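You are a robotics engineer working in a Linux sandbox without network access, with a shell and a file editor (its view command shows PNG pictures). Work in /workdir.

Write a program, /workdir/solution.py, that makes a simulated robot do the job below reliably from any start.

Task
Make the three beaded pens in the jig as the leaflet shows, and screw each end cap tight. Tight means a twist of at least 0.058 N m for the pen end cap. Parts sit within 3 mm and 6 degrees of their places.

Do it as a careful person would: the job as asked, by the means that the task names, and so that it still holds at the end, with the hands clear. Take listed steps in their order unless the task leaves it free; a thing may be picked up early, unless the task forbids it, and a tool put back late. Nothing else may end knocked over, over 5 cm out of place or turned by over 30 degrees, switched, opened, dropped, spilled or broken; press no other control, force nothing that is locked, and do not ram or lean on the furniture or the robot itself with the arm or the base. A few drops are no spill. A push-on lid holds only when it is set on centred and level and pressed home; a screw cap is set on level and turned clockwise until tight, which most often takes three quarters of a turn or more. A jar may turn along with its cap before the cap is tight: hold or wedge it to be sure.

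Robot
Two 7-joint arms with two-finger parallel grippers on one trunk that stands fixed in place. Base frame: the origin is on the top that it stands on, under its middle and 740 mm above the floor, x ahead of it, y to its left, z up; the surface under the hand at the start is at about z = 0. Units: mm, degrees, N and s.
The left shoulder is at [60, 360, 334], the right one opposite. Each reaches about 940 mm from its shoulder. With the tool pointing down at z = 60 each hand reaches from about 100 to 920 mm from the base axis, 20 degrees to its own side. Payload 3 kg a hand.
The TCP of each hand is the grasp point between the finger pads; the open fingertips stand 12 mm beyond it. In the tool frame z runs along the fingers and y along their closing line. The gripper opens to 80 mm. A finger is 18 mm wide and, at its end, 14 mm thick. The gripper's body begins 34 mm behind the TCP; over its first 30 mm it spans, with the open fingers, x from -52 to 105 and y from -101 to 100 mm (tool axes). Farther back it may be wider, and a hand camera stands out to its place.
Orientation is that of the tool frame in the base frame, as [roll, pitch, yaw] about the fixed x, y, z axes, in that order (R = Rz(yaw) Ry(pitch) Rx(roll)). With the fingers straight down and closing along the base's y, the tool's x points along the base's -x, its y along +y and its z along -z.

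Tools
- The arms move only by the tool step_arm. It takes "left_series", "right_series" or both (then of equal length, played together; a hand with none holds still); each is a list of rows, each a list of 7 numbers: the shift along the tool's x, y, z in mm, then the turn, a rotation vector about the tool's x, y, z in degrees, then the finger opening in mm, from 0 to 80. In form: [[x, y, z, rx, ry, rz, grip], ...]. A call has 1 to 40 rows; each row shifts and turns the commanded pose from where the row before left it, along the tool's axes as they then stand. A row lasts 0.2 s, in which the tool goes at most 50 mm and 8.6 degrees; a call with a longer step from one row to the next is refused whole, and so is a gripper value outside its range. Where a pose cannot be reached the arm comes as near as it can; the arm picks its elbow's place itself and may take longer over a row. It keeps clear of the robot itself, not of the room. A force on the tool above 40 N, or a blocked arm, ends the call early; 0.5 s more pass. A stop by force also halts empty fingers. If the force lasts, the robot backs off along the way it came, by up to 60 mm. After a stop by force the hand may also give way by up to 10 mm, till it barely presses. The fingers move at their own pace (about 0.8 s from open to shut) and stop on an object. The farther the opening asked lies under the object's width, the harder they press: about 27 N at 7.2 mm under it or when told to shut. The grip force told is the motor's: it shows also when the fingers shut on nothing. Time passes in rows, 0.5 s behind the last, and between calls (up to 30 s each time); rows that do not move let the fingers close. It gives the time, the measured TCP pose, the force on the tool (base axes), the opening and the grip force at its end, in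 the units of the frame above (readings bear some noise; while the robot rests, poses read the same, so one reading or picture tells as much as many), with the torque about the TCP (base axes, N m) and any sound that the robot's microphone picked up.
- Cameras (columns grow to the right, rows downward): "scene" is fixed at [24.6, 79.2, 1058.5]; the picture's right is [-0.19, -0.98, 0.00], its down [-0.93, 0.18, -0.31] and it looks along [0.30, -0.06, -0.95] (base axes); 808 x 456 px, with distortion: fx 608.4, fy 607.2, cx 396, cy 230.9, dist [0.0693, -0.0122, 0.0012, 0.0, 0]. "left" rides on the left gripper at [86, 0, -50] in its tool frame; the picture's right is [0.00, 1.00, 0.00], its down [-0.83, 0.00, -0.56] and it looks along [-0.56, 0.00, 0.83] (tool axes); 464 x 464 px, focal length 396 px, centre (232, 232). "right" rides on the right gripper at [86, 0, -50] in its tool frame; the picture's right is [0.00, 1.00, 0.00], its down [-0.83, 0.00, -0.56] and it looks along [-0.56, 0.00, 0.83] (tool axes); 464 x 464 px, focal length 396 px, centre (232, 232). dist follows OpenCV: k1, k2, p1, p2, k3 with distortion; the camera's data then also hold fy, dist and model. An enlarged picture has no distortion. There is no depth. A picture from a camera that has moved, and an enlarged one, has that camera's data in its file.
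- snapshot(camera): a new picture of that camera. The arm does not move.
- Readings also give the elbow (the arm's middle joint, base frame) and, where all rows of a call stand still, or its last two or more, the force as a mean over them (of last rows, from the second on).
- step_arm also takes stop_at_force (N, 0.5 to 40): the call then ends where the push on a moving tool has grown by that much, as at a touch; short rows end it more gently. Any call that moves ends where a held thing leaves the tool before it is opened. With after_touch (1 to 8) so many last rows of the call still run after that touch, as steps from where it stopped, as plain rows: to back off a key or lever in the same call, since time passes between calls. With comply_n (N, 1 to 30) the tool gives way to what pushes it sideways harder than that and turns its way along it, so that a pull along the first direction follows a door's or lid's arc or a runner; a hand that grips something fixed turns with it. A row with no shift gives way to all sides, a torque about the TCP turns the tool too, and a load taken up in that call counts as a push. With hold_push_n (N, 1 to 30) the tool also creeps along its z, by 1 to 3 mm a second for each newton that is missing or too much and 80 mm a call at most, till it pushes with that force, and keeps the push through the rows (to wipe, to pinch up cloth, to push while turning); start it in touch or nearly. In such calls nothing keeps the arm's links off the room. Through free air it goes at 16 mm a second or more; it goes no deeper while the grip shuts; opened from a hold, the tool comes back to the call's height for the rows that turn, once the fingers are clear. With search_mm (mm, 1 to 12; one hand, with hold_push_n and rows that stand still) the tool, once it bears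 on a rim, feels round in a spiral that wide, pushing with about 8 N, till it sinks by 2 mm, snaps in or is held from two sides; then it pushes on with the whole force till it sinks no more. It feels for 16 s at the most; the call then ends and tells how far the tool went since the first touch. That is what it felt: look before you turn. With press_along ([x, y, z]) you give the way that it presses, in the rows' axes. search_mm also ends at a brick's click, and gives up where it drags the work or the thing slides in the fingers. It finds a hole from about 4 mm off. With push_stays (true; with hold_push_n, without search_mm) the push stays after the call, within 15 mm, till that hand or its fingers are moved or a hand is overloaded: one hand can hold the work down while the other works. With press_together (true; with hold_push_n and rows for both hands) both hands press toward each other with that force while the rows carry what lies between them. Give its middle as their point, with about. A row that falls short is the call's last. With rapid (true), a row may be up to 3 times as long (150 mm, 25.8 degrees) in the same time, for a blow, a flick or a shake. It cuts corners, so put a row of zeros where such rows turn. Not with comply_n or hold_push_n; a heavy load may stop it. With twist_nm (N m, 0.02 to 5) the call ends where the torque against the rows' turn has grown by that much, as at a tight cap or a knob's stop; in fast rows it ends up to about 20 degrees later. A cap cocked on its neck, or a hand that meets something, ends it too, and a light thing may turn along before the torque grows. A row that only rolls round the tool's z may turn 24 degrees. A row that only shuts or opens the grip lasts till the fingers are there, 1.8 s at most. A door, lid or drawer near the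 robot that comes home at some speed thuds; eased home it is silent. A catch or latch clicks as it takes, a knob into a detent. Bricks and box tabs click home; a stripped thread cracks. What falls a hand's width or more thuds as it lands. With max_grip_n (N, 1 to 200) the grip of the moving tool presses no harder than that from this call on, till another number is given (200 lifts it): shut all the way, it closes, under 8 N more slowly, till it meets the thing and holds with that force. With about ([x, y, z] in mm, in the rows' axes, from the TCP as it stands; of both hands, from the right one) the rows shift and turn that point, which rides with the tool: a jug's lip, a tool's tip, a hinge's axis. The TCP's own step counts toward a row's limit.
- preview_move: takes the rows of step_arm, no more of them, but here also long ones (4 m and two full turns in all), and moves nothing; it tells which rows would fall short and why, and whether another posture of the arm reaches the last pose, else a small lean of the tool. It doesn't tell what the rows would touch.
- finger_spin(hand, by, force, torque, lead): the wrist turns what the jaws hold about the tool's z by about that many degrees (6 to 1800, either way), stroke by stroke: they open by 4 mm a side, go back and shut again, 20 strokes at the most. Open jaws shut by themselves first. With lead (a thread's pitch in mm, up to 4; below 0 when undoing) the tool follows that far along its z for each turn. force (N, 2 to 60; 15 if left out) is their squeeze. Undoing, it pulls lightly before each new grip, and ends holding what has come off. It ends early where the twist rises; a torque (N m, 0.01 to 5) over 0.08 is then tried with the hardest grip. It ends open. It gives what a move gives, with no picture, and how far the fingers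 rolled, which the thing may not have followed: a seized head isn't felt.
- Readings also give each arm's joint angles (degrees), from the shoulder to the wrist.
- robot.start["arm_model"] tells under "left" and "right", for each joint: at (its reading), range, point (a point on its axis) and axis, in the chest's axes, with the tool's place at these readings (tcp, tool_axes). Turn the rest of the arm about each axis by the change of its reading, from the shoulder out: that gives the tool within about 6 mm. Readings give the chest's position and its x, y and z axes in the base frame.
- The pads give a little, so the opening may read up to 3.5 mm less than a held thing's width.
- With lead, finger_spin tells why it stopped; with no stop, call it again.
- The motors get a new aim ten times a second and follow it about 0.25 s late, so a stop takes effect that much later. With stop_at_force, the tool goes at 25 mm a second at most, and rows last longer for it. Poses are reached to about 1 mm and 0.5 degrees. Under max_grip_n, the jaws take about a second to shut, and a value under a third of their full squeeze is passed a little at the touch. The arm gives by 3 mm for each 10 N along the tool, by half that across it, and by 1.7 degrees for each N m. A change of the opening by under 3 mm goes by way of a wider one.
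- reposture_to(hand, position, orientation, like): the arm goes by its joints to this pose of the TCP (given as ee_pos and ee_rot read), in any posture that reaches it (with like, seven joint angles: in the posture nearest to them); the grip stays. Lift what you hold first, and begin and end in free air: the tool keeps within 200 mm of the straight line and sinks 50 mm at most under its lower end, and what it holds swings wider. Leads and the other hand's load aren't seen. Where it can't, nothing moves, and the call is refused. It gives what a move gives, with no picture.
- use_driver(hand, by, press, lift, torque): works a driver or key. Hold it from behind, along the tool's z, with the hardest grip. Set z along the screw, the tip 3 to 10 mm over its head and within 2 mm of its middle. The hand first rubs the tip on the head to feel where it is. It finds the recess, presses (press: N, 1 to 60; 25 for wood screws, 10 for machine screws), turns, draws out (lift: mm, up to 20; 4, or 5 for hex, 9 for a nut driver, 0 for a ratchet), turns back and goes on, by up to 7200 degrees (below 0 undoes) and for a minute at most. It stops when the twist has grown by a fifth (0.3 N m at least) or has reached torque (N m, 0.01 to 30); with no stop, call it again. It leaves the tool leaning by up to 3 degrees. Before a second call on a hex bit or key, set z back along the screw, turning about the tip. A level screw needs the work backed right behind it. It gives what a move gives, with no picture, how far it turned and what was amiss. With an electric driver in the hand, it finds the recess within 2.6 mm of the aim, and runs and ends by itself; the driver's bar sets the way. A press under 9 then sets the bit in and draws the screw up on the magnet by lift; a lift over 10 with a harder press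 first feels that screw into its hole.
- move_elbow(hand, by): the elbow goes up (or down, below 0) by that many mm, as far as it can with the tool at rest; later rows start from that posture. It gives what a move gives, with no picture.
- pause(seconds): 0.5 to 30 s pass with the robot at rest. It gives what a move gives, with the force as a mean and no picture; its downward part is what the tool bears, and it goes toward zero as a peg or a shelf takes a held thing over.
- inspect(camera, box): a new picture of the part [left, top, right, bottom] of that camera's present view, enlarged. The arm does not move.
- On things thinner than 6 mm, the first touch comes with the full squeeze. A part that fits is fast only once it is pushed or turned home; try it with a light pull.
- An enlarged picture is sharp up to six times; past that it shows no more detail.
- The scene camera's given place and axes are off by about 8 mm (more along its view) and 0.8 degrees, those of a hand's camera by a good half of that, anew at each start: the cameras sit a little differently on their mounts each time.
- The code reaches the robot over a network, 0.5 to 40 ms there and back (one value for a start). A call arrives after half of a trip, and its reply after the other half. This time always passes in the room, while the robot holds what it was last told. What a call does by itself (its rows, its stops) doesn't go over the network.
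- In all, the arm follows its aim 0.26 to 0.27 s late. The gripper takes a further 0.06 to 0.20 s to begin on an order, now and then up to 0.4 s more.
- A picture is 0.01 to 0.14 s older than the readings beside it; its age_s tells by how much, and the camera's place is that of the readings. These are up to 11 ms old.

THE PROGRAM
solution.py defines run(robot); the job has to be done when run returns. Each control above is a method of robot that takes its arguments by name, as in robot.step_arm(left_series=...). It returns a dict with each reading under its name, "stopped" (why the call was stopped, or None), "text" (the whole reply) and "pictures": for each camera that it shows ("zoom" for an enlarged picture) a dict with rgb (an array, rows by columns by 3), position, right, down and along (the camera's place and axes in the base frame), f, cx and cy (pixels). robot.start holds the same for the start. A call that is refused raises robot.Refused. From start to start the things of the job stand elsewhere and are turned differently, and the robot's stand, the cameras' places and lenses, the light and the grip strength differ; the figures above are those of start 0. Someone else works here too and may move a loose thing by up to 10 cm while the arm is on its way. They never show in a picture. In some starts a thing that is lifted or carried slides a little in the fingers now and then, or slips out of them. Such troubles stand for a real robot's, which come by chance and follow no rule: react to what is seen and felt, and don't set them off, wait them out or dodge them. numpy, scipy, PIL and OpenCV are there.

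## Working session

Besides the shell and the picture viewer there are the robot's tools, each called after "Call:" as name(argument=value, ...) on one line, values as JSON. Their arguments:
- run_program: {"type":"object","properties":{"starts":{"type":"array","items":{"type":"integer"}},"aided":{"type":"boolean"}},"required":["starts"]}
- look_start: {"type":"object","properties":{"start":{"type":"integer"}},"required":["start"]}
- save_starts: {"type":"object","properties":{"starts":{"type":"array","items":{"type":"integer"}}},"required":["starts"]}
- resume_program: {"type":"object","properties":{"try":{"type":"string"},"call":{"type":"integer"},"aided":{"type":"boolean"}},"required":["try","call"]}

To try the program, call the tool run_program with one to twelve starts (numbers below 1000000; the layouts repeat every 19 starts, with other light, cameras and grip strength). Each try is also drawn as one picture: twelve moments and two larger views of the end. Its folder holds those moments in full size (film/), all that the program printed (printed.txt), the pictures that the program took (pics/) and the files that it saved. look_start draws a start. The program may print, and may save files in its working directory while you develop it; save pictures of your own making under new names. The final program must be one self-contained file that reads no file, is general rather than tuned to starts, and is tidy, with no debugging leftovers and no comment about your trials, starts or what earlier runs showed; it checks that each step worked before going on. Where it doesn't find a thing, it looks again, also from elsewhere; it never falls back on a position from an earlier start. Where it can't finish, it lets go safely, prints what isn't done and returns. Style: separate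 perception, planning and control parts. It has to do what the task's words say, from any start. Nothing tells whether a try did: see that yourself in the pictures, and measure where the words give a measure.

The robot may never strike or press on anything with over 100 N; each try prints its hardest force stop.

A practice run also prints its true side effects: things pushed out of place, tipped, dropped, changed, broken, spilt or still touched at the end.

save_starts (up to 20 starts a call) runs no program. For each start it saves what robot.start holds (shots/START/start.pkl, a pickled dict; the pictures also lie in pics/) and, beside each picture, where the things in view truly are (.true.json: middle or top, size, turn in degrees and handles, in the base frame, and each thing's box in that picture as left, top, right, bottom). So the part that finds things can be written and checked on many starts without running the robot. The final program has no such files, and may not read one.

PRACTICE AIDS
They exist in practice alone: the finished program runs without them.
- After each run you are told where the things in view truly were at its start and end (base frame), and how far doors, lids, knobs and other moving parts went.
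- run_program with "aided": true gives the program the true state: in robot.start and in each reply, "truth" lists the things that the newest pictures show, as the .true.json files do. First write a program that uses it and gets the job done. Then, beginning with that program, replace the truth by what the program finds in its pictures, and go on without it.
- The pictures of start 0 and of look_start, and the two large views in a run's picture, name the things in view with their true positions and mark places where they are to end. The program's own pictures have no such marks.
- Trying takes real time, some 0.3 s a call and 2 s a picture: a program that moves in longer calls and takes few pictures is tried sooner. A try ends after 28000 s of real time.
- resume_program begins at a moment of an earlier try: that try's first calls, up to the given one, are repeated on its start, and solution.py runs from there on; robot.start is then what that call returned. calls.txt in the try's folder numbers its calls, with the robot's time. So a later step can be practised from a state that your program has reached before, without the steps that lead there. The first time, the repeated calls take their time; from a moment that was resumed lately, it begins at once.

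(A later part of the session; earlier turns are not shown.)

```bash
cd /workdir && cat src/f_job.py
```

```text
# ======================================================================================
# The job
# ======================================================================================

LEAFLET_STEPS = (       # what each step adds to the pink, the teal and the black pen
    ((BARREL, "pink"), (BARREL, "teal"), (BARREL, "black")),
    ((ROUND, "green"), (ROUND, "orange"), (ROUND, "red")),
    ((DAISY, "white"), (WOODEN, "brown"), (LANTERN, "gold")),
    ((ROUND, "pink"), (ROUND, "blue"), (ROUND, "purple")),
    ((CAP, "chrome"), (CAP, "chrome"), (CAP, "chrome")))
GRIP_N, TOUCH_N = 22.0, 3.0
PROOF_NM = 0.072        # the twist that each cap is brought to: what is asked, and a margin for the reading's noise


class Assembly:
    """Takes the parts to their pens, one by one, and checks each step."""

    def __init__(self, cell):
        self.cell, self.scene = cell, cell.scene

    def fit(self, pen, kind, colour):
        """Puts a pen's next part on. Returns whether that worked."""
        failed = []
        for _ in range(10):
            try:
                part = self.cell.find(kind, colour, pen)
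                if not part:
                    return False
                grasp = self.approach(part, pen, failed)
                failed.append(grasp.pose)
                self.pick(grasp, part)
                failed.pop()
                if grasp.direct:
                    self.mount(grasp.arm, pen)
                    return True
                self.set_down(grasp.arm)
            except Setback as setback:
                print(f"{colour} {kind.name}: {setback}")
                self.recover()
        return False

    def recover(self):
        """Leaves both hands empty and clear."""
        for arm in self.cell.arms:
            try:
                if arm.load:
                    arm.rise(max(0.0, 200.0 - arm.p[2]))
                    self.set_down(arm)
            except Setback:
                pass
            if arm.opening == 0:
                self.cell.lost_at = arm.p
                arm.release(max(arm.width, arm.gripped_width) + FINGER_PLAY)
            arm.play([arm.aim.raised(min(dz, max(0.0, 200.0 - arm.p[2]))) for dz in range(10, 200, 20)])

    def approach(self, part, pen, failed):
        """Brings an open hand over a part, for a grasp that has not failed before. Returns the grasp."""
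        options = (option for option in self.cell.grasps(part, pen) if not any(option.pose.near(pose) for pose in failed[-3:]))
        for grasp in distinct(options, 25):
            if self.cell.travel(grasp.arm, grasp.pose.raised(clear_height(part)), grasp.opening, then=[grasp.pose]):
                return grasp
        failed.clear()
        raise Setback("no way to grip it was found")

    def pick(self, grasp, part):
        arm, clear = grasp.arm, clear_height(part)
        arm.settle(grasp.pose.raised(clear))
        now = measure_again(part, arm.close_view(*part.ends, reach=16.0))
        if now.support < 0.25:
            raise Setback("it is no longer where it was seen")
        pose = grasp.pose.shifted((now.tip - part.tip if part.kind is BARREL else now.p - part.p) * [1, 1, 0])
        arm.settle(pose.raised(clear))
        if not arm.feel(-clear * UP, 5.0, 4.0) and arm.p[2] > pose.p[2] + 2.5:
            raise Setback("the fingers met something")
        arm.grip(GRIP_N)
        if not -3.5 < arm.width - grasp.width < 2.5 or arm.width < 1.0:
            arm.release(grasp.opening)
            raise Setback("the fingers did not get it")
        self.scene.parts.remove(part)
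        load = grasp.load.carried(pose.p, pose.R).seen_from(arm.p, arm.R)
        arm.load = arm.gripped = replace(load, p=load.p * [1, 0, 1])
        arm.rise(clear, 8.0)
        self.check_load(arm)

    @staticmethod
    def check_load(arm):
        """Looks at how the part lies in the fingers. Returns how far its ends have moved."""
        before = arm.load
        arm.load = measure_load(arm.gripped, arm.close_view(*before.carried(arm.p, arm.R).ends, reach=16.0))
        return np.linalg.norm(arm.load.ends - before.ends, axis=1).max()

    def set_down(self, arm):
        opening = arm.width + FINGER_PLAY
        spot = next((option for option in distinct(set_downs(self.scene, arm.kinematics, arm.load, opening, arm.p), 12)
                     if self.cell.travel(arm, option.pose.raised(20), then=[option.pose])), None)
        if not spot:
            raise Setback("no place to set it down was found")
        arm.feel(-20.5 * UP, TOUCH_N, 2.0)
        self.scene.parts.append(replace(arm.load.carried(arm.p, arm.R), support=0.6))
        arm.release(opening)
        arm.rise(40)

    def mount(self, arm, pen):
        """Puts the held part on its rod, or a barrel in its socket, and lets go."""
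        kind, opening = arm.load.kind, arm.width + FINGER_PLAY
        for _ in range(3):
            if kind is BARREL:
                mouth, way = self.cell.measure_mouth(arm, pen), UP
            else:
                self.cell.measure_pen(arm, pen)
                mouth, way = pen.barrel.tip, pen.barrel.axis
            self.check_load(arm)
            goal = self.hover(arm, pen, mouth, opening)
            if self.enter(arm, goal, mouth, way):
                break
        else:
            raise Setback("it would not go on")
        if kind is CAP and goal.tilt == 0:
            arm.roll_about(arm.load.p, max(-100.0, arm.kinematics.middle_yaw(arm.p) - 140 - arm.aim.yaw))
        placed = arm.load.carried(arm.p, arm.R)
        arm.release(opening)
        arm.rise(max(PLATE_TOP + 2 * BARREL_HALF + 25 - arm.p[2], 20.0), 12.0)
        self.check_seat(arm, pen, placed)

    def hover(self, arm, pen, mouth, opening):
        """Brings the held part a little above the mouth. Returns the pose at which to let go."""
        for _ in range(3):
            goal = next((option.pose for option in distinct(placings(self.scene, arm.kinematics, arm.load, opening, pen, arm.aim.yaw), 12)
                         if self.cell.travel(arm, entering(arm.load, option.pose, mouth).raised(12), then=[option.pose])), None)
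            if not goal:
                raise Setback("as it is held, it cannot be put on")
            if self.check_load(arm) < 1.5:
                break
        return goal

    def enter(self, arm, goal, mouth, way):
        """Feels the part in, trying round about if it meets the rim. Returns whether it went home."""
        kind, start = arm.load.kind, entering(arm.load, goal, mouth)
        travel = (start.p[2] - goal.p[2]) / way[2]
        for aside in [np.zeros(3), *circle(2.2 if kind is BARREL else 1.2, 0.0, 6)[:-1]]:
            arm.move([start.shifted(aside).raised(3)], row_mm=4.0)
            arm.settle(start.shifted(aside).raised(3), 0.2)
            if arm.feel(-min(10.0, travel + 6) * way, TOUCH_N, 1.0):
                arm.feel(-(max(travel - 7, 0) + (3 if kind in (BARREL, CAP) else 0)) * way, TOUCH_N + 1, 3.0)
            if arm.p[2] < goal.p[2] + (2.2 if kind is CAP else 4.0):
                return True
            arm.move([arm.aim.at_height(start.p[2] + 3)], row_mm=4.0)
        return False

    def check_seat(self, arm, pen, placed):
        kind = placed.kind
        if kind is BARREL:
            self.cell.measure_pen(arm, pen)
        else:
            seat = pen.barrel.p + seat_height(kind, pen) * pen.barrel.axis
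            views = []
            for _ in range(2):
                views = self.cell.look(arm, seat, (75, 110, 150), 1, (3,), 26.0, views)
                fit = views and measure_seat(kind, pen, views, placed.R)
                if fit and fit.support > 0.4 and abs(fit.p[2] - seat[2]) < 3:
                    break
            else:
                self.cell.lost_at = seat
                raise Setback("it is not seen on its pen")
        pen.stack.append(kind)

    def hold_cap(self, arm, pen, yaw):
        """Brings the open fingers round a pen's cap, on its axis."""
        self.cell.measure_pen(arm, pen)
        place = pen.barrel.p + (BARREL_HALF + 4.5) * pen.barrel.axis
        pose = Pose(place, arm.kinematics.middle_yaw(place) + yaw)
        if not self.cell.travel(arm, pose.raised(30), 22.0):
            raise Setback("the cap cannot be reached")
        arm.settle(pose.raised(30))
        arm.feel(-30 * UP, 5.0, 4.0)
        arm.settle(pose)

    def tighten(self, pen):
        """Screws a pen's cap down and proves the twist. Returns whether it is tight."""
        arm = min(self.cell.arms, key=lambda arm: abs(arm.kinematics.radius(pen.barrel.p) - 490) + 100 * (arm.p[2] > 400))
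        if arm.swivelled:
            self.cell.park(arm)
        self.hold_cap(arm, pen, 120.0)
        for _ in range(4):
            if arm.spin(1440, 20.0, 0.08, 0.7):
                break
        arm.rise(40)
        self.hold_cap(arm, pen, 20.0)
        zero = arm.twist(30)
        arm.grip(200.0)
        turned, recent, twist = 0.0, [], 0.0
        while twist < PROOF_NM and turned < 60:
            arm.roll_about(np.zeros(3), -1.0)
            turned += 1.0
            recent.append(arm.twist(2) - zero)
            if np.mean(recent[-4:]) > PROOF_NM - 0.012:
                twist = arm.twist(24) - zero
        arm.roll_about(np.zeros(3), 17.0)
        arm.release(22.0)
        arm.rise(40)
        return twist >= PROOF_NM


def run(robot):
    cell = Cell(robot)
    assembly, undone = Assembly(cell), []
    try:
        cell.survey()
        for arm in cell.arms[::-1]:
            cell.calibrate_near(arm)
        pens = sorted(cell.scene.pens, key=lambda pen: BARREL.colours.index(pen.colour))
        for count, step in enumerate(LEAFLET_STEPS):
            for pen, (kind, colour) in zip(pens, step):
                if len(pen.stack) < count or not assembly.fit(pen, kind, colour):
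                    undone.append(f"the {colour} {kind.name} is not on the {pen.colour} pen")
                elif kind is CAP and not assembly.tighten(pen):
                    undone.append(f"the {pen.colour} pen's cap is not proved tight")
    except Setback as setback:
        undone.append(f"the pens are not finished, as {setback}")
        assembly.recover()
    for arm in cell.arms:
        cell.park(arm)
    print("Not done: " + "; ".join(undone) if undone else "The three pens are made and their caps are tight.")
```

```bash
cd /workdir && cat src/e_cell.py
```

```text
class Cell:
    """Both arms and what is known of the scene: takes the arms about and has them look."""
    SURVEY = (((260, 500, 0), 55, 34, 400), ((450, 420, 0), -10, 34, 400), ((230, 250, 0), -20, 34, 400),     # place, yaw, tilt
              ((430, 170, 0), 30, 34, 400), ((480, 60, 40), -70, 0, 400), ((250, 30, 0), -70, 34, 400),       # and distance,
              ((480, 0, 40), 0, -15, 380), ((480, 40, 40), 45, 5, 400))                                       # for the left arm
    CLOSE_UPS = ((330, 0, -110), (150, 25, -30), (50, 0, 55), (150, -20, 115), (50, 0, -70), (260, 0, 70))    # depth, tilt, yaw

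    def __init__(self, robot):
        readings = dict(robot.start)
        self.arms = [Arm(robot, name, readings) for name in ("left", "right")]
        feet = [Column(arm.kinematics.shoulder, 400.0, 97.0) for arm in self.arms]
        self.scene = Scene(feet + [Column(np.array([4.0, 0.0]), 400.0, 50.0)])
        self.blanks, self.lost_at = [], None        # where a close look showed nothing, and where a part went missing

    def go(self, arm, goal, opening, then=()):
        """Takes an arm by a free way to a pose from which it can go on to others. Returns whether there was one."""
        for legs in routes(self.scene, arm.kinematics, arm.aim, goal, max(opening, arm.width), arm.load):
            if arm.can_follow(sum(legs, []), then):
                arm.move(*legs, opening=opening)
                return True
        return False

    def park(self, arm):
        """Takes an arm out of the other's way and puts its elbow up."""
        rest = Pose(np.array([500.0, 590.0 * arm.side, 450.0]), 10.0 * arm.side)
        if np.linalg.norm(arm.p - rest.p) > 20:
            if not self.go(arm, rest, arm.opening):
                arm.play([arm.kinematics.eased(arm.aim.at_height(z)) for z in np.arange(arm.p[2], max(arm.p[2] + 1, 380.0), 15.0)])
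            if arm.swivelled or np.linalg.norm(arm.p - rest.p) > 20:
                arm.straighten(rest)

    def travel(self, arm, goal, opening=None, then=()):
        self.park(self.other(arm))
        return self.go(arm, goal, arm.opening if opening is None else opening, then)

    def other(self, arm):
        return self.arms[arm is self.arms[0]]

    def visit(self, arm, options):
        """Goes to the first of the options that it can get to."""
        return any(self.travel(arm, option.pose) for option in distinct(options, 12))

    def arms_for(self, place):
        return sorted(self.arms, key=lambda arm: abs(arm.kinematics.radius(place) - 490))

    def look(self, arm, place, depths, count, extent=(0.0,), reach=26.0, views=(), but=None, along=None):
        """Close views of a place from several sides. They take in the given heights above it."""
        views = list(views)
        for _ in range(count):
            eyes = [view.eye for view in views]
            if self.visit(arm, viewpoints(self.scene, arm.kinematics, place, depths, arm.aim.yaw, arm.width, arm.load, eyes, but, along=along)):
                views.append(arm.close_view(*(place + np.outer(extent, UP)), reach=reach))
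        return views

    def look_down(self, arm, places):
        return [arm.views_from_above()[1] for place in places
                if self.visit(arm, overviews(self.scene, arm.kinematics, place, 400.0, arm.aim.yaw, arm.width, arm.load))]

    def sweep_table(self, shift):
        """Views of the whole table: all of them, and those from straight above once more, finer."""
        views, fine = [], []
        for arm in self.arms:
            self.park(arm)
        for arm in self.arms:
            for place, yaw, tilt, distance in self.SURVEY:
                pose = Pose.looking_at(np.add(place, shift) * [1, arm.side, 1], yaw * arm.side, tilt, distance)
                if self.travel(arm, pose):
                    whole, *finer = arm.views_from_above() if tilt == CAMERA_DOWN_TILT else [arm.view()]
                    views.append(whole)
                    fine += finer
        return views, fine

    def survey(self):
        """Calibrates the cameras and finds the furniture and the parts."""
        scene, views, fine = self.scene, [], []
        for arm in self.arms:
            arm.move([arm.aim.at_height(max(arm.p[2], 400.0))])
        for shift in ((0, 0, 0), (30, -40, 0), (-25, 35, 0)):
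            views, fine = (old + new for old, new in zip((views, fine), self.sweep_table(shift)))
            spots = calibrate([arm.camera for arm in self.arms], views)
            for view in fine:
                view.place()
            scene.peg_board, scene.barrel_board, scene.jig = find_flat((PEG_BOARD, BARREL_BOARD, JIG), [view for view in views if view.axes[2, 2] < -0.95])
            scene.leaflet = find_leaflet(spots, [view for view in views if abs(view.eye[1]) < 300])
            if scene.leaflet and min(fit.support for fit in (scene.peg_board, scene.barrel_board, scene.jig)) > 0.35:
                scene.pens = read_labels(scene.jig, fine)
                scene.parts = find_barrels(scene, fine)
                scene.parts += find_small_parts(scene, fine, lambda place: True, 28)
                return
        raise Setback("the jig, the boards and the leaflet were not all found")

    def calibrate_near(self, arm):
        """Refines an arm's camera on the jig's sockets, seen from all round."""
        scene, sightings = self.scene, []
        sockets = [scene.socket(pen) for pen in scene.pens]
        for depth, tilt, yaw in self.CLOSE_UPS:
            yaw = arm.kinematics.middle_yaw(sockets[1]) + arm.kinematics.sense * yaw
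            if self.visit(arm, viewpoints(scene, arm.kinematics, sockets[1], (depth, depth + 60), yaw, arm.width, None, [], lean=tilt)):
                for place in filter(arm.faces, sockets):
                    view = arm.close_view(place - 10 * UP, reach=32.0)
                    fit = measure_socket([view], place, scene.jig.R)
                    sightings += [(view, place, view.project(fit.p))] if fit.support > 0.35 else []
        if len(sightings) < 8 or calibrate_near(arm.camera, sightings, sockets[1]) > 0.6:
            raise Setback("the jig is not where it was seen")

    def refind_jig(self, arm):
        """Looks for a jig that has been moved; the pens in it have gone along."""
        scene, old = self.scene, self.scene.jig
        views = self.look_down(arm, old.p + np.array([[0, 60, 0], [0, -60, 0]]))
        if views:
            new, = find_flat([JIG], views)
            if new.support > 0.3:
                scene.jig = new
                for pen in scene.pens:
                    pen.barrel = pen.barrel and pen.barrel.seen_from(old.p, old.R).carried(new.p, new.R)

    def rescan(self, views, most):
        """Adds what these views show beside what is known."""
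        scene = self.scene
        known = [part.p for part in scene.parts] + self.blanks

        def wanted(place):
            return all(np.linalg.norm((place - other)[:2]) > 9 for other in known)

        scene.parts += [part for part in find_barrels(scene, views) if wanted(part.p)]
        scene.parts += [part for part in find_small_parts(scene, views, wanted, most) if wanted(part.p)]

    def searches(self):
        """Looks further each time that it is asked: where a part was lost, then all over the table."""
        if self.lost_at is not None:
            arm = self.arms_for(self.lost_at)[0]
            self.rescan(self.look_down(arm, self.lost_at * [1, 1, 0] + np.array([[0, 50, 0], [0, -50, 0]])), 8)
            yield
        for shift in ((0, 0, 0), (35, -45, 0), (-35, 45, 0)):
            fine = self.sweep_table(shift)[1]
            self.scene.parts = [part for part in self.scene.parts if part.kind is BARREL]
            self.rescan(fine, 40)
            yield
            self.blanks = []

    def look_at_part(self, arms, part, count, views=(), along=None):
        """Adds so many close views of a loose part, by the first arm that can."""
        place, depths, extent, reach = (part.tip, (45, 90), (0, -75), 14.0) if part.kind is BARREL else (part.p, (110, 180, 260), (0,), 26.0)
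        wanted = len(views) + count
        for arm in arms:
            views = self.look(arm, place, depths, wanted - len(views), extent, reach, views, part, along)
        return views

    def examine(self, arm, part):
        """Looks closely at a part and notes what is really there."""
        scene, arms = self.scene, (arm, self.other(arm))
        views = self.look_at_part(arms, part, 2)
        if not views:
            seen = None
        elif part.kind is BARREL:
            foot = min(scene.holders(), key=lambda foot: np.linalg.norm(foot - part.p))
            seen = measure_barrel(views, foot, bearing(part.R[:, 0]), HOLDER_TOP - BOARD_TOP)
            seen = seen if seen.support > 0.25 else None
        else:
            seen = measure_part(part, views)
            if not seen or seen.lean > 0 or seen.support < 0.55:
                views = self.look_at_part(arms, part, 1, views)
                seen = measure_part(seen or part, views)
            for _ in range(3 if seen and seen.kind is DAISY else 0):
                seen, clear = find_hole(seen, views)
                if clear:
                    break
                views = self.look_at_part(arms, part, 1, views, seen.axis)
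        scene.parts = [other for other in scene.parts if other is not part
                       and not (seen and np.linalg.norm((other.p - seen.p)[:2]) < 9)] + ([seen] if seen else [])
        if not seen:
            self.blanks.append(part.p)
            self.lost_at = part.p if part.sure else self.lost_at
        return seen

    def find(self, kind, colour, pen):
        """A loose part of that kind and colour for a pen, looked at closely."""
        searches = self.searches()
        for _ in range(16):
            candidates = self.scene.candidates(kind, colour)
            if not candidates and next(searches, True):
                break
            for part in candidates[:1]:
                grasp = next(self.grasps(part, pen), None)
                arm = grasp.arm if grasp else self.arms_for(part.p)[0]
                if arm.swivelled:
                    self.park(arm)
                seen = self.examine(arm, part)
                if seen in self.scene.candidates(kind, colour):
                    return seen
        return None

    def grasps(self, part, pen):
        """Both arms' grasps that lead on to the pen or bring the part to a better place, the best first."""
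        def of(arm):
            leads_on = {}
            far = abs(arm.kinematics.radius(part.p) - 490) / 150 + 0.7 * (arm.p[2] > 400)
            for option in islice(grasps(self.scene, arm.kinematics, part), 200):
                key = tuple(np.round(np.abs(option.load.axis) * 8)) + (round(abs(option.load.R[1, 0])),)
                if option.direct and key not in leads_on:
                    leads_on[key] = any(placings(self.scene, arm.kinematics, option.load, option.opening, pen, option.pose.yaw))
                if not option.direct or leads_on[key]:
                    yield replace(option, cost=option.cost + far, arm=arm)

        return merge(*map(of, self.arms), key=lambda option: option.cost)

    def measure_pen(self, arm, pen):
        """Looks at where a pen's rod stands."""
        for _ in range(2):
            foot = self.scene.socket(pen) * [1, 1, 0] + PLATE_TOP * UP
            views = self.look(arm, foot + 2 * BARREL_HALF * UP, (45, 90), 2, (0, -90), 12.0)
            yaw = bearing((pen.barrel.R @ [1, 0, 0]) if pen.barrel else self.scene.jig.R[:, 1])
            barrel = views and measure_barrel(views, foot, yaw, SOCKET_TOP - PLATE_TOP, pen.beaded)
            if barrel and barrel.support > 0.25:
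                pen.barrel = barrel
                return views
            self.refind_jig(arm)
        raise Setback(f"the {pen.colour} barrel is not seen in its socket")

    def measure_mouth(self, arm, pen):
        """Looks at where a pen's socket is."""
        for _ in range(2):
            socket = self.scene.socket(pen)
            views = self.look(arm, socket, (190, 260), 2, (-10,), 32.0)
            fit = views and measure_socket(views, socket, self.scene.jig.R)
            if fit and fit.support > 0.35:
                return fit.p
            self.refind_jig(arm)
        raise Setback(f"the {pen.colour} socket is not seen")
```

```bash
cd /workdir && cat src/c_plan.py
```

```text
# ======================================================================================
# Planning: the arm's reach and the hand's bulk
# ======================================================================================

class Kinematics:
    """An arm's joints, to tell which poses it can take."""
    FOLDED, APART = 222.0, 265.0        # how near the wrist may come to its own shoulder, and to the other upper arm

    def __init__(self, model, chest_p, chest_R):
        self.zero, self.limits = np.array(model["at"]), np.array(model["range"]) + [3.0, -3.0]
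        self.points, self.axes = chest_p + np.array(model["point"]) @ chest_R.T, unit(model["axis"]) @ chest_R.T
        self.tcp, self.tool = chest_p + chest_R @ model["tcp"], chest_R @ np.transpose(model["tool_axes"])
        self.shoulder, self.sense = self.points[0], np.sign(self.axes[0, 2])
        wrist = (self.tcp - self.points[4]) @ self.tool
        self.hand_length, self.wrist_offset = wrist[2], np.hypot(*wrist[:2])
        self.other_arm = self.shoulder * [1, -1, 1] + 115 * UP

    def azimuth(self, place):
        return bearing(place - self.shoulder)

    def radius(self, place):
        return float(np.linalg.norm((place - self.shoulder)[:2]))

    def span(self, pose):
        """The least distance from the shoulder that a pose leaves the wrist."""
        along = pose.R[:, 2]
        reach = pose.p - self.hand_length * along - self.shoulder
        return np.hypot(reach @ along, np.linalg.norm(cross(reach, along)) - self.wrist_offset)

    def crowding(self, pose):
        """By how much a pose brings the wrist too near its own shoulder, and the other arm."""
        apart = pose.p - self.hand_length * pose.R[:, 2] - self.other_arm
        return self.FOLDED - self.span(pose), self.APART - np.linalg.norm([*apart[:2], min(apart[2], 0.0)])

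    def eased(self, pose):
        """The pose, moved away from the shoulders as far as the wrist needs."""
        for _ in range(12):
            own, other = np.maximum(self.crowding(pose), 0.0)
            if own + other < 0.5:
                break
            pose = pose.shifted(own * heading(self.azimuth(pose.p)) + other * heading(bearing(pose.p - self.other_arm)))
        return pose

    def middle_yaw(self, place):
        """The yaw at a place from which the wrist can turn equally far both ways."""
        return self.azimuth(place) - self.sense * self.limits[6].mean()

    def yaws(self, place, yaws):
        """Each way round by which the wrist can have these yaws at a place."""
        middle, half = self.middle_yaw(place), np.ptp(self.limits[6]) / 2 - 8.0
        return [yaw + lap for yaw in yaws for lap in (-360, 0, 360) if abs(yaw + lap - middle) <= half]

    def upright(self, pose):
        """Joint angles, with the elbow up, that come roughly to a pose."""
        azimuth = self.azimuth(pose.p)
        return [self.sense * azimuth, -10.0, 0.0, 130.0, 0.0, 55.0, self.sense * (azimuth - pose.yaw)]

    def forward(self, angles):
        R, shift, points, axes = np.tile(np.eye(3), (len(angles), 1, 1)), 0.0, [], []
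        for point, axis, angle in zip(self.points, self.axes, (angles - self.zero).T):
            points.append(R @ point + shift)
            axes.append(R @ axis)
            R = R @ turn(np.outer(angle, axis))
            shift = points[-1] - R @ point
        return R @ self.tcp + shift, R @ self.tool, np.stack(points, 1), np.stack(axes, 1)

    def solve(self, poses):
        """For each pose: whether it is in reach, the joint angles and the joints' places."""
        p, R = np.array([pose.p for pose in poses]), tool_axes(*np.transpose([(pose.yaw, pose.tilt) for pose in poses]))
        angles = np.array([self.upright(pose) for pose in poses])
        for _ in range(30):
            tcp, tool, points, axes = self.forward(angles)
            miss = np.hstack([p - tcp, 200 * np.radians(rotvec_of(R @ tool.transpose(0, 2, 1)))])
            reached = np.linalg.norm(miss, axis=1) < 2.0
            if reached.all():
                break
            slopes = np.concatenate([cross(axes, tcp[:, None] - points), 200 * axes], 2)
            for _ in range(2):
                step = np.degrees(slopes @ np.linalg.solve(slopes.transpose(0, 2, 1) @ slopes + 150 * np.eye(6), miss[..., None]))[..., 0]
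                slopes = slopes * ~np.where(step > 0, angles >= self.limits[:, 1], angles <= self.limits[:, 0])[..., None]
            angles = np.clip(angles + step / np.maximum(np.abs(step).max(1, keepdims=True) / 20, 1), *self.limits.T)
        return reached, angles, points


def balls_in(low, high, radius, step, margin=0.0):
    """Balls (x, y, z, radius) that line a box."""
    low, high = np.add(low, radius), np.subtract(high, radius)
    ticks = [np.linspace(a, b, 1 + int(np.ceil(max(b - a, 0) / step))) for a, b in zip(low, high)]
    centres = np.array(list(product(*ticks)))
    centres = centres[(np.isclose(centres, low) | np.isclose(centres, high)).any(1)]
    return np.column_stack([centres, np.full(len(centres), radius + margin)])


FINGER = np.vstack([balls_in([-9, 0, -5], [9, 14.4, 12], 0.0, 3.8), balls_in([-10, 4, -15], [10, 21, -3], 3.0, 6.0, 1.0),
                    balls_in([-11, 10, -34], [11, 26, -14], 3.0, 6.0, 1.0)])
HAND = np.vstack([balls_in([-19, -101, -150], [19, 101, -34], 10.0, 15.0, 4.0), balls_in([-52, -11, -80], [-28, 11, -44], 8.0, 9.0, 4.0),
                  [[x, 0, z, radius] for x, z, radius in ((90, -65, 22), (66, -76, 13), (52, -83, 13), (38, -90, 13))],
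                  [[*centre, 15.0] for z in (-117, -140) for centre in circle(34, z, 12)[:-1]], [[0, 0, -165, 50], [0, 0, -210, 55]]])


def balls_of(part):
    """Balls that cover a part."""
    along = np.arange(min(part.kind.radius - part.kind.length / 2, 0.0), part.kind.length / 2 - part.kind.radius + 4, 8.0)
    return np.column_stack([part.p + along[:, None] * part.axis, np.full(len(along), part.kind.radius + 1)])


def clearances(scene, poses, openings, but=None, load=None, joints=None):
    """For each pose how far the hand keeps from the table and its slabs, and from all else."""
    p, R = np.array([pose.p for pose in poses]), tool_axes(*np.transpose([(pose.yaw, pose.tilt) for pose in poses]))
    spread = np.broadcast_to(openings, len(poses))[:, None, None] * R[:, None, :, 1] / 2
    groups = [(FINGER, spread), (FINGER * [1, -1, 1, 1], -spread), (HAND, 0.0)] + ([(balls_of(load), 0.0)] if load else [])
    groups = [((p[:, None] + shift + balls[:, :3] @ R.transpose(0, 2, 1)).astype(np.float32), balls[:, 3]) for balls, shift in groups]
    if joints is not None:
        forearm = joints[:, 4:5] + np.linspace(0, 1, 7)[:, None] * (joints[:, 3:4] - joints[:, 4:5])
        groups.append((forearm, np.full(7, 62.0)))
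    slabs, others, floor, rest = scene.slabs(), scene.obstacles(but), np.inf, np.inf
    for centres, radii in groups:
        horizon = radii.max() + 25.0
        floor = np.minimum(floor, (np.minimum(distance_to(slabs, centres, horizon), centres[..., 2]) - radii).min(1))
        rest = np.minimum(rest, (distance_to(others, centres, horizon) - radii).min(1))
    return floor, rest


# ======================================================================================
# Planning: choosing poses and ways
# ======================================================================================

FINGER_PLAY = 6.0                                   # how much wider than a part the fingers are opened
TILTS = (0, 12, -12, 24, -24, -32, 35, 45, 50)      # at which the hand can work on the table


@dataclass
class Option:
    cost: float
    pose: Pose
    opening: float
    load: Part = None           # the part as it lies in the tool frame
    direct: bool = True         # whether, so held, it can go straight onto its pen
    arm: object = None

    @property
    def width(self):
        return self.opening - FINGER_PLAY


def cheapest(options, surcharge, batch=48):
    """Yields the options in the order of their cost plus a surcharge that is dear to work out."""
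    options, ready = sorted((option for option in options if np.isfinite(option.cost)), key=lambda option: option.cost), []
    while options or ready:
        if options and (not ready or options[0].cost < ready[0].cost):
            some, options = options[:batch], options[batch:]
            ready += [replace(option, cost=option.cost + extra) for option, extra in zip(some, surcharge(some)) if np.isfinite(extra)]
            ready.sort(key=lambda option: option.cost)
        else:
            yield ready.pop(0)


def distinct(options, most):
    """Yields options, so many at the most, that differ clearly from those before them."""
    given = []
    for option in options:
        if not any(option.pose.near(other) for other in given):
            given.append(option.pose)
            yield option
            if len(given) == most:
                return


def workable(scene, kinematics, options, least, ample, but=None, load=None, least_floor=0.8):
    """Yields the options that are in reach and keep the least clearance; ample clearance counts in their favour."""
    def surcharge(some):
        poses = [option.pose for option in some]
        reached, _, joints = kinematics.solve(poses)
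        floor, rest = clearances(scene, poses, [option.opening for option in some], but, load, joints)
        return np.where(reached & (floor > least_floor) & (rest > least), 4 * np.clip((ample - rest) / (ample - least), 0, 1) ** 2, np.inf)

    return cheapest(options, surcharge)


def strain(kinematics, pose, lift=0.0):
    """How awkward a pose, from which the hand has to rise straight, is for the arm."""
    crowding = max(*kinematics.crowding(pose), *kinematics.crowding(pose.raised(lift)))
    twist, stretch = pose.yaw - kinematics.middle_yaw(pose.p), kinematics.span(pose) - 600
    return np.inf if crowding > 0 else max(crowding + 20, 0) / 20 + max(stretch, 0) / 40 + (twist / 130) ** 4


def viewpoints(scene, kinematics, place, depths, yaw, opening, load, eyes, but=None, lean=0, along=None):
    """Poses with the fingers pointing at a place, near a yaw and a lean, that see it from elsewhere
    than the eyes given, and if so asked from along a line."""
    screens, options = scene.screens(but), []
    for (rank, depth), tilt, way in product(enumerate(depths), (0, -20, 20, 40, -35, 55), kinematics.yaws(place, yaw + np.arange(-180, 180, 20))):
        pose = Pose.putting([0, 0, depth], place, way, tilt)
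        eye = pose.p + pose.R @ CAMERA_AT
        apart = min([angle_between(eye - place, other - place) for other in eyes], default=90.0)
        cost = rank + abs(tilt - lean) / 15 + abs(way - yaw) / 80 + (max(38 - apart, 0) / 9) ** 2 + strain(kinematics, pose)
        options.append(Option(cost if along is None else cost / 4 - 15 * abs(unit(eye - place) @ along), pose, opening))
    return (option for option in workable(scene, kinematics, options, 8.0, 14.0, load=load)
            if in_sight(screens, option.pose.p + option.pose.R @ CAMERA_AT, place, skip=20.0))


def overviews(scene, kinematics, place, height, yaw, opening, load):
    """Poses that look down on a place."""
    poses = [Pose.looking_at(place, way, tilt, height) for tilt in (CAMERA_DOWN_TILT, 20, 5, 48) for way in kinematics.yaws(place, range(-180, 180, 20))]
    options = [Option(abs(pose.yaw - yaw) / 80 + abs(pose.tilt - CAMERA_DOWN_TILT) / 8 + strain(kinematics, pose), pose, opening) for pose in poses]
    return workable(scene, kinematics, options, 15.0, 24.0, load=load)


def closings(part):
    """Yaws to grip a part at, each with the turn that the pads then give it and how far it stays askew."""
    kind, grid = part.kind, np.arange(-180.0, 180.0, 15.0)
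    if kind.flats:
        lines = [sign * part.R @ heading(flat) for flat in kind.flats for sign in (1, -1)]
        lines = [line for line in lines if abs(line[2]) < 0.55]
        return [(bearing(line) - 90, turn_onto(line, unit(line * [1, 1, 0])), 0.1 * angle_between(line, line * [1, 1, 0])) for line in lines]
    found = []
    for yaw in np.append(grid, wrap(bearing(part.axis) + np.array([0, 180]))):
        line = heading(yaw + 90)
        askew = abs(angle_between(part.axis, line) - 90)
        squared = turn_onto(part.axis, part.axis - (part.axis @ line) * line)
        found += [(yaw, np.eye(3), askew)] if kind is ROUND or askew > 85 else [(yaw, squared, 0.3 * askew)] if askew < 16 else []
    return found


def upright_tilts(load):
    """The tool's tilts at which the part that it holds stands upright."""
    tilts = [np.degrees(np.arctan2(sign * load.axis[0], -sign * load.axis[2])) for sign in ((1, -1) if load.kind.reversible else (1,))]
    return sorted((float(tilt) for tilt in tilts if abs(tilt) < 100), key=abs)


def clear_height(part):
    """How far a part is lifted to be clear of its peg or holder."""
    return 45.0 if part.kind is BARREL else 25.0


def holds(scene, part, tilt):
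    """Where in the tool frame a part can lie when it is gripped at a tilt, and how much worse than the best place that is."""
    if part.kind is BARREL:
        return [(np.array([aside, 0.0, 0.0]), abs(aside) / 2.5) for aside in (0, 3, -3)]
    c, s, found = np.cos(np.radians(tilt)), np.sin(np.radians(tilt)), []
    levels = {scene.level(part.p + shift) for shift in circle(22.0, 0.0, 8) if scene.level(part.p + shift) > scene.level(part.p)}
    for level, aside in product({scene.level(part.p), *levels}, (0, 3, -3)):
        x = float(np.clip(aside - tilt / 7, -6, 6))
        z = max(3.0, (12 * c + 9 * abs(s) + 1.7 + level - part.p[2] + x * s) / c)
        shallow = max(z - (10.0 if part.kind is DAISY else 7.0), 0.0)
        found += [(np.array([x, 0.0, z]), abs(aside) / 2.5 + z / 20 + min(shallow ** 2 / 2, 1.5 * shallow))] if shallow < 7.5 else []
    return found


def grasps(scene, kinematics, part):
    """Ways to grip a part, the best first."""
    options, kind = [], part.kind
    place = part.tip - 25 * part.axis if kind is BARREL else part.p
    places = [(tilt, *hold) for tilt in TILTS for hold in holds(scene, part, tilt)]
    for yaw, squaring, askew in closings(part):
        squared = replace(part, R=squaring @ part.R)
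        width = 3.0 if kind is BARREL else 2 * np.abs(kind.shape.points @ squared.R.T @ heading(yaw + 90)).max()
        for way, (tilt, point, poor) in product(kinematics.yaws(place, [yaw]), places):
            pose = Pose.putting(point, place, way, tilt)
            cost = abs(tilt) / 20 + poor + strain(kinematics, pose, clear_height(part)) + (kind is DAISY and width > 15) / 2
            if np.isfinite(cost):
                load = squared.seen_from(pose.p, pose.R)
                tilts = [abs(tilt) for tilt in upright_tilts(load) if askew < 6 and poor < 4.5]
                if tilts:
                    options.append(Option(cost + askew / 2 + tilts[0] / 25 + 2 * (kind is CAP and tilts[0] > 5), pose, width + FINGER_PLAY, load))
                if kind is not BARREL:
                    options.append(Option(cost + 9 + min(askew, 8) / 2 + lean_left(load, tilt) / 8, pose, width + FINGER_PLAY, load, direct=False))
    return workable(scene, kinematics, options, 0.8, 5.0, but=part)


def lean_left(load, tilt):
    """How far from upright a held part can be set down."""
    axes = tool_axes(np.zeros(len(TILTS)), np.array(TILTS))[:, 2] @ load.axis
    return float(np.degrees(np.arccos(min((np.abs(axes) if load.kind.reversible else axes).max(), 1.0))))


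def free_spots(scene, kinematics, near):
    """Places on the bare table with room all round, in easy reach."""
    spots = Plan(15.0, (150, -480), (470, 480)).points(1.0).reshape(-1, 3)
    room = np.minimum(distance_to(scene.obstacles() + scene.slabs(), spots, 50.0), distance_to(scene.screens(), spots + 45 * UP, 130.0) / 2.6)
    radius = np.linalg.norm((spots - kinematics.shoulder)[:, :2], axis=1)
    on_table = spots[:, 1].clip(scene.barrel_board.p[1] - 100, scene.peg_board.p[1] + 120) == spots[:, 1]
    cost = (50 - room) / 5 + np.maximum(np.abs(radius - 480) - 110, 0) / 15 + np.linalg.norm(spots - near, axis=1) / 400
    order = [i for i in np.argsort(cost) if room[i] > 20 and on_table[i]]
    return [(spots[i] * [1, 1, 0], cost[i]) for i in order[:40:5]]


def set_downs(scene, kinematics, load, opening, near):
    """Ways to stand a held part on the table, as nearly upright as may be."""
    options = []
    tilts = [*TILTS, *(tilt for tilt in upright_tilts(load) if -33 < tilt < 50)]
    for (spot, cost), tilt in product(free_spots(scene, kinematics, near), tilts):
        placed = load.carried(np.zeros(3), tool_axes(0.0, tilt))
        fingertips = -(12 * np.cos(np.radians(tilt)) + 9 * abs(np.sin(np.radians(tilt))))
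        lowest = placed.p[2] + (load.kind.shape.points @ placed.R[2]).min()
        height = max(0.2 - lowest, 1.2 - fingertips)
        for way in kinematics.yaws(spot, range(-180, 180, 30)):
            pose = Pose.putting(load.p, spot, way, tilt).at_height(height)
            options.append(Option(cost + placed.lean / 4 + abs(tilt) / 60 + (height + lowest) / 4 + strain(kinematics, pose, 30), pose, opening, load))
    return workable(scene, kinematics, options, 4.0, 15.0)


def placings(scene, kinematics, load, opening, pen, near_yaw):
    """Ways to let go of a held part on its pen, or of a barrel in its socket."""
    kind, options = load.kind, []
    if kind is BARREL:
        places, wanted = [scene.socket(pen) + (PLATE_TOP - SOCKET_TOP + BARREL_HALF) * UP], bearing(scene.jig.R[:, 1])
    else:
        rises = [seat_height(kind, pen)] if kind is CAP else [max(seat_height(kind, pen) + 2, BARREL_HALF - depth) for depth in (28, 21, 14, 8)]
        places, wanted = [pen.barrel.p + rise * pen.barrel.axis for rise in rises], bearing(scene.jig.R[:, 0])
    for (rank, place), tilt in product(enumerate(places), upright_tilts(load)):
        tilt = 0.0 if abs(tilt) < (5.0 if kind is CAP else 1.5) else tilt
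        own = bearing(tool_axes(0.0, tilt) @ load.R[:, 0])
        yaws = wanted - own + np.arange(0, 360, kind.period) if kind.period else np.arange(0, 360, 15.0)
        for way in kinematics.yaws(place, wrap(yaws)):
            pose = Pose.putting(load.p, place, way, tilt)
            options.append(Option(rank / 2 + abs(tilt) / 25 + abs(way - near_yaw) / 200 + (kind is CAP and way < kinematics.middle_yaw(place) - 30) * 3 + strain(kinematics, pose, 50), pose, opening, load))
    return workable(scene, kinematics, options, 0.8, 4.0)


def entering(load, pose, mouth):
    """The pose, turned like the one given, that puts a held part's lower end at a mouth."""
    return Pose.putting(min(load.ends, key=lambda end: pose.R[2] @ end), mouth, pose.yaw, pose.tilt)


def sweep(kinematics, start, goal):
    """Poses from one to another, swinging round the shoulder."""
    (r0, a0), (r1, a1) = ((kinematics.radius(pose.p), kinematics.azimuth(pose.p)) for pose in (start, goal))
    count = 1 + int(max(np.linalg.norm(goal.p - start.p) / 35, np.hypot(goal.yaw - start.yaw, goal.tilt - start.tilt) / 14))
    poses = [(start.toward(goal, share), share) for share in np.linspace(0, 1, count + 1)]
    return [replace(pose, p=kinematics.shoulder + (r0 + share * (r1 - r0)) * heading(a0 + share * (a1 - a0))).at_height(pose.p[2]) for pose, share in poses]


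def routes(scene, kinematics, start, goal, opening, load):
    """Yields ways, each in legs: up, round the shoulder and down; the lowest first."""
    def shaft(pose, height):
        return [kinematics.eased(pose.at_height(z)) for z in np.linspace(pose.p[2], height, 2 + int((height - pose.p[2]) / 20))[1:]]

    def free(poses, least):
        return not poses or np.min(clearances(scene, poses, opening, load=load)) > least

    azimuth = (kinematics.azimuth(start.p) + kinematics.azimuth(goal.p)) / 2
    between = Pose(kinematics.shoulder + 450 * heading(azimuth), (start.yaw + goal.yaw) / 2)
    least = np.clip(np.linalg.norm((goal.p - start.p)[:2]) / 4 + abs(goal.yaw - start.yaw) / 4, 3.0, 18.0)
    for detour in ([], [between]):
        found = 0
        for height in max(start.p[2], goal.p[2]) + np.array([0, 25, 50, 80, 115, 150, 200, 260, 330]):
            up, down = shaft(start, height), shaft(goal, height)
            stops = [up[-1], *(stop.at_height(height) for stop in detour), down[-1]]
            way = [kinematics.eased(pose) for a, b in zip(stops, stops[1:]) for pose in sweep(kinematics, a, b)[1:]]
            slanted = [pose for end, leg in ((start, up), (goal, down)) for pose in leg if np.linalg.norm((pose.p - end.p)[:2]) > 2]
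            if found < 2 and height < 520 and free([up[-1], *way], least) and free(slanted, 3.0):
                found += 1
                if kinematics.solve(way)[0].all():
                    yield [up, way, [*down[-2::-1], goal]]
```

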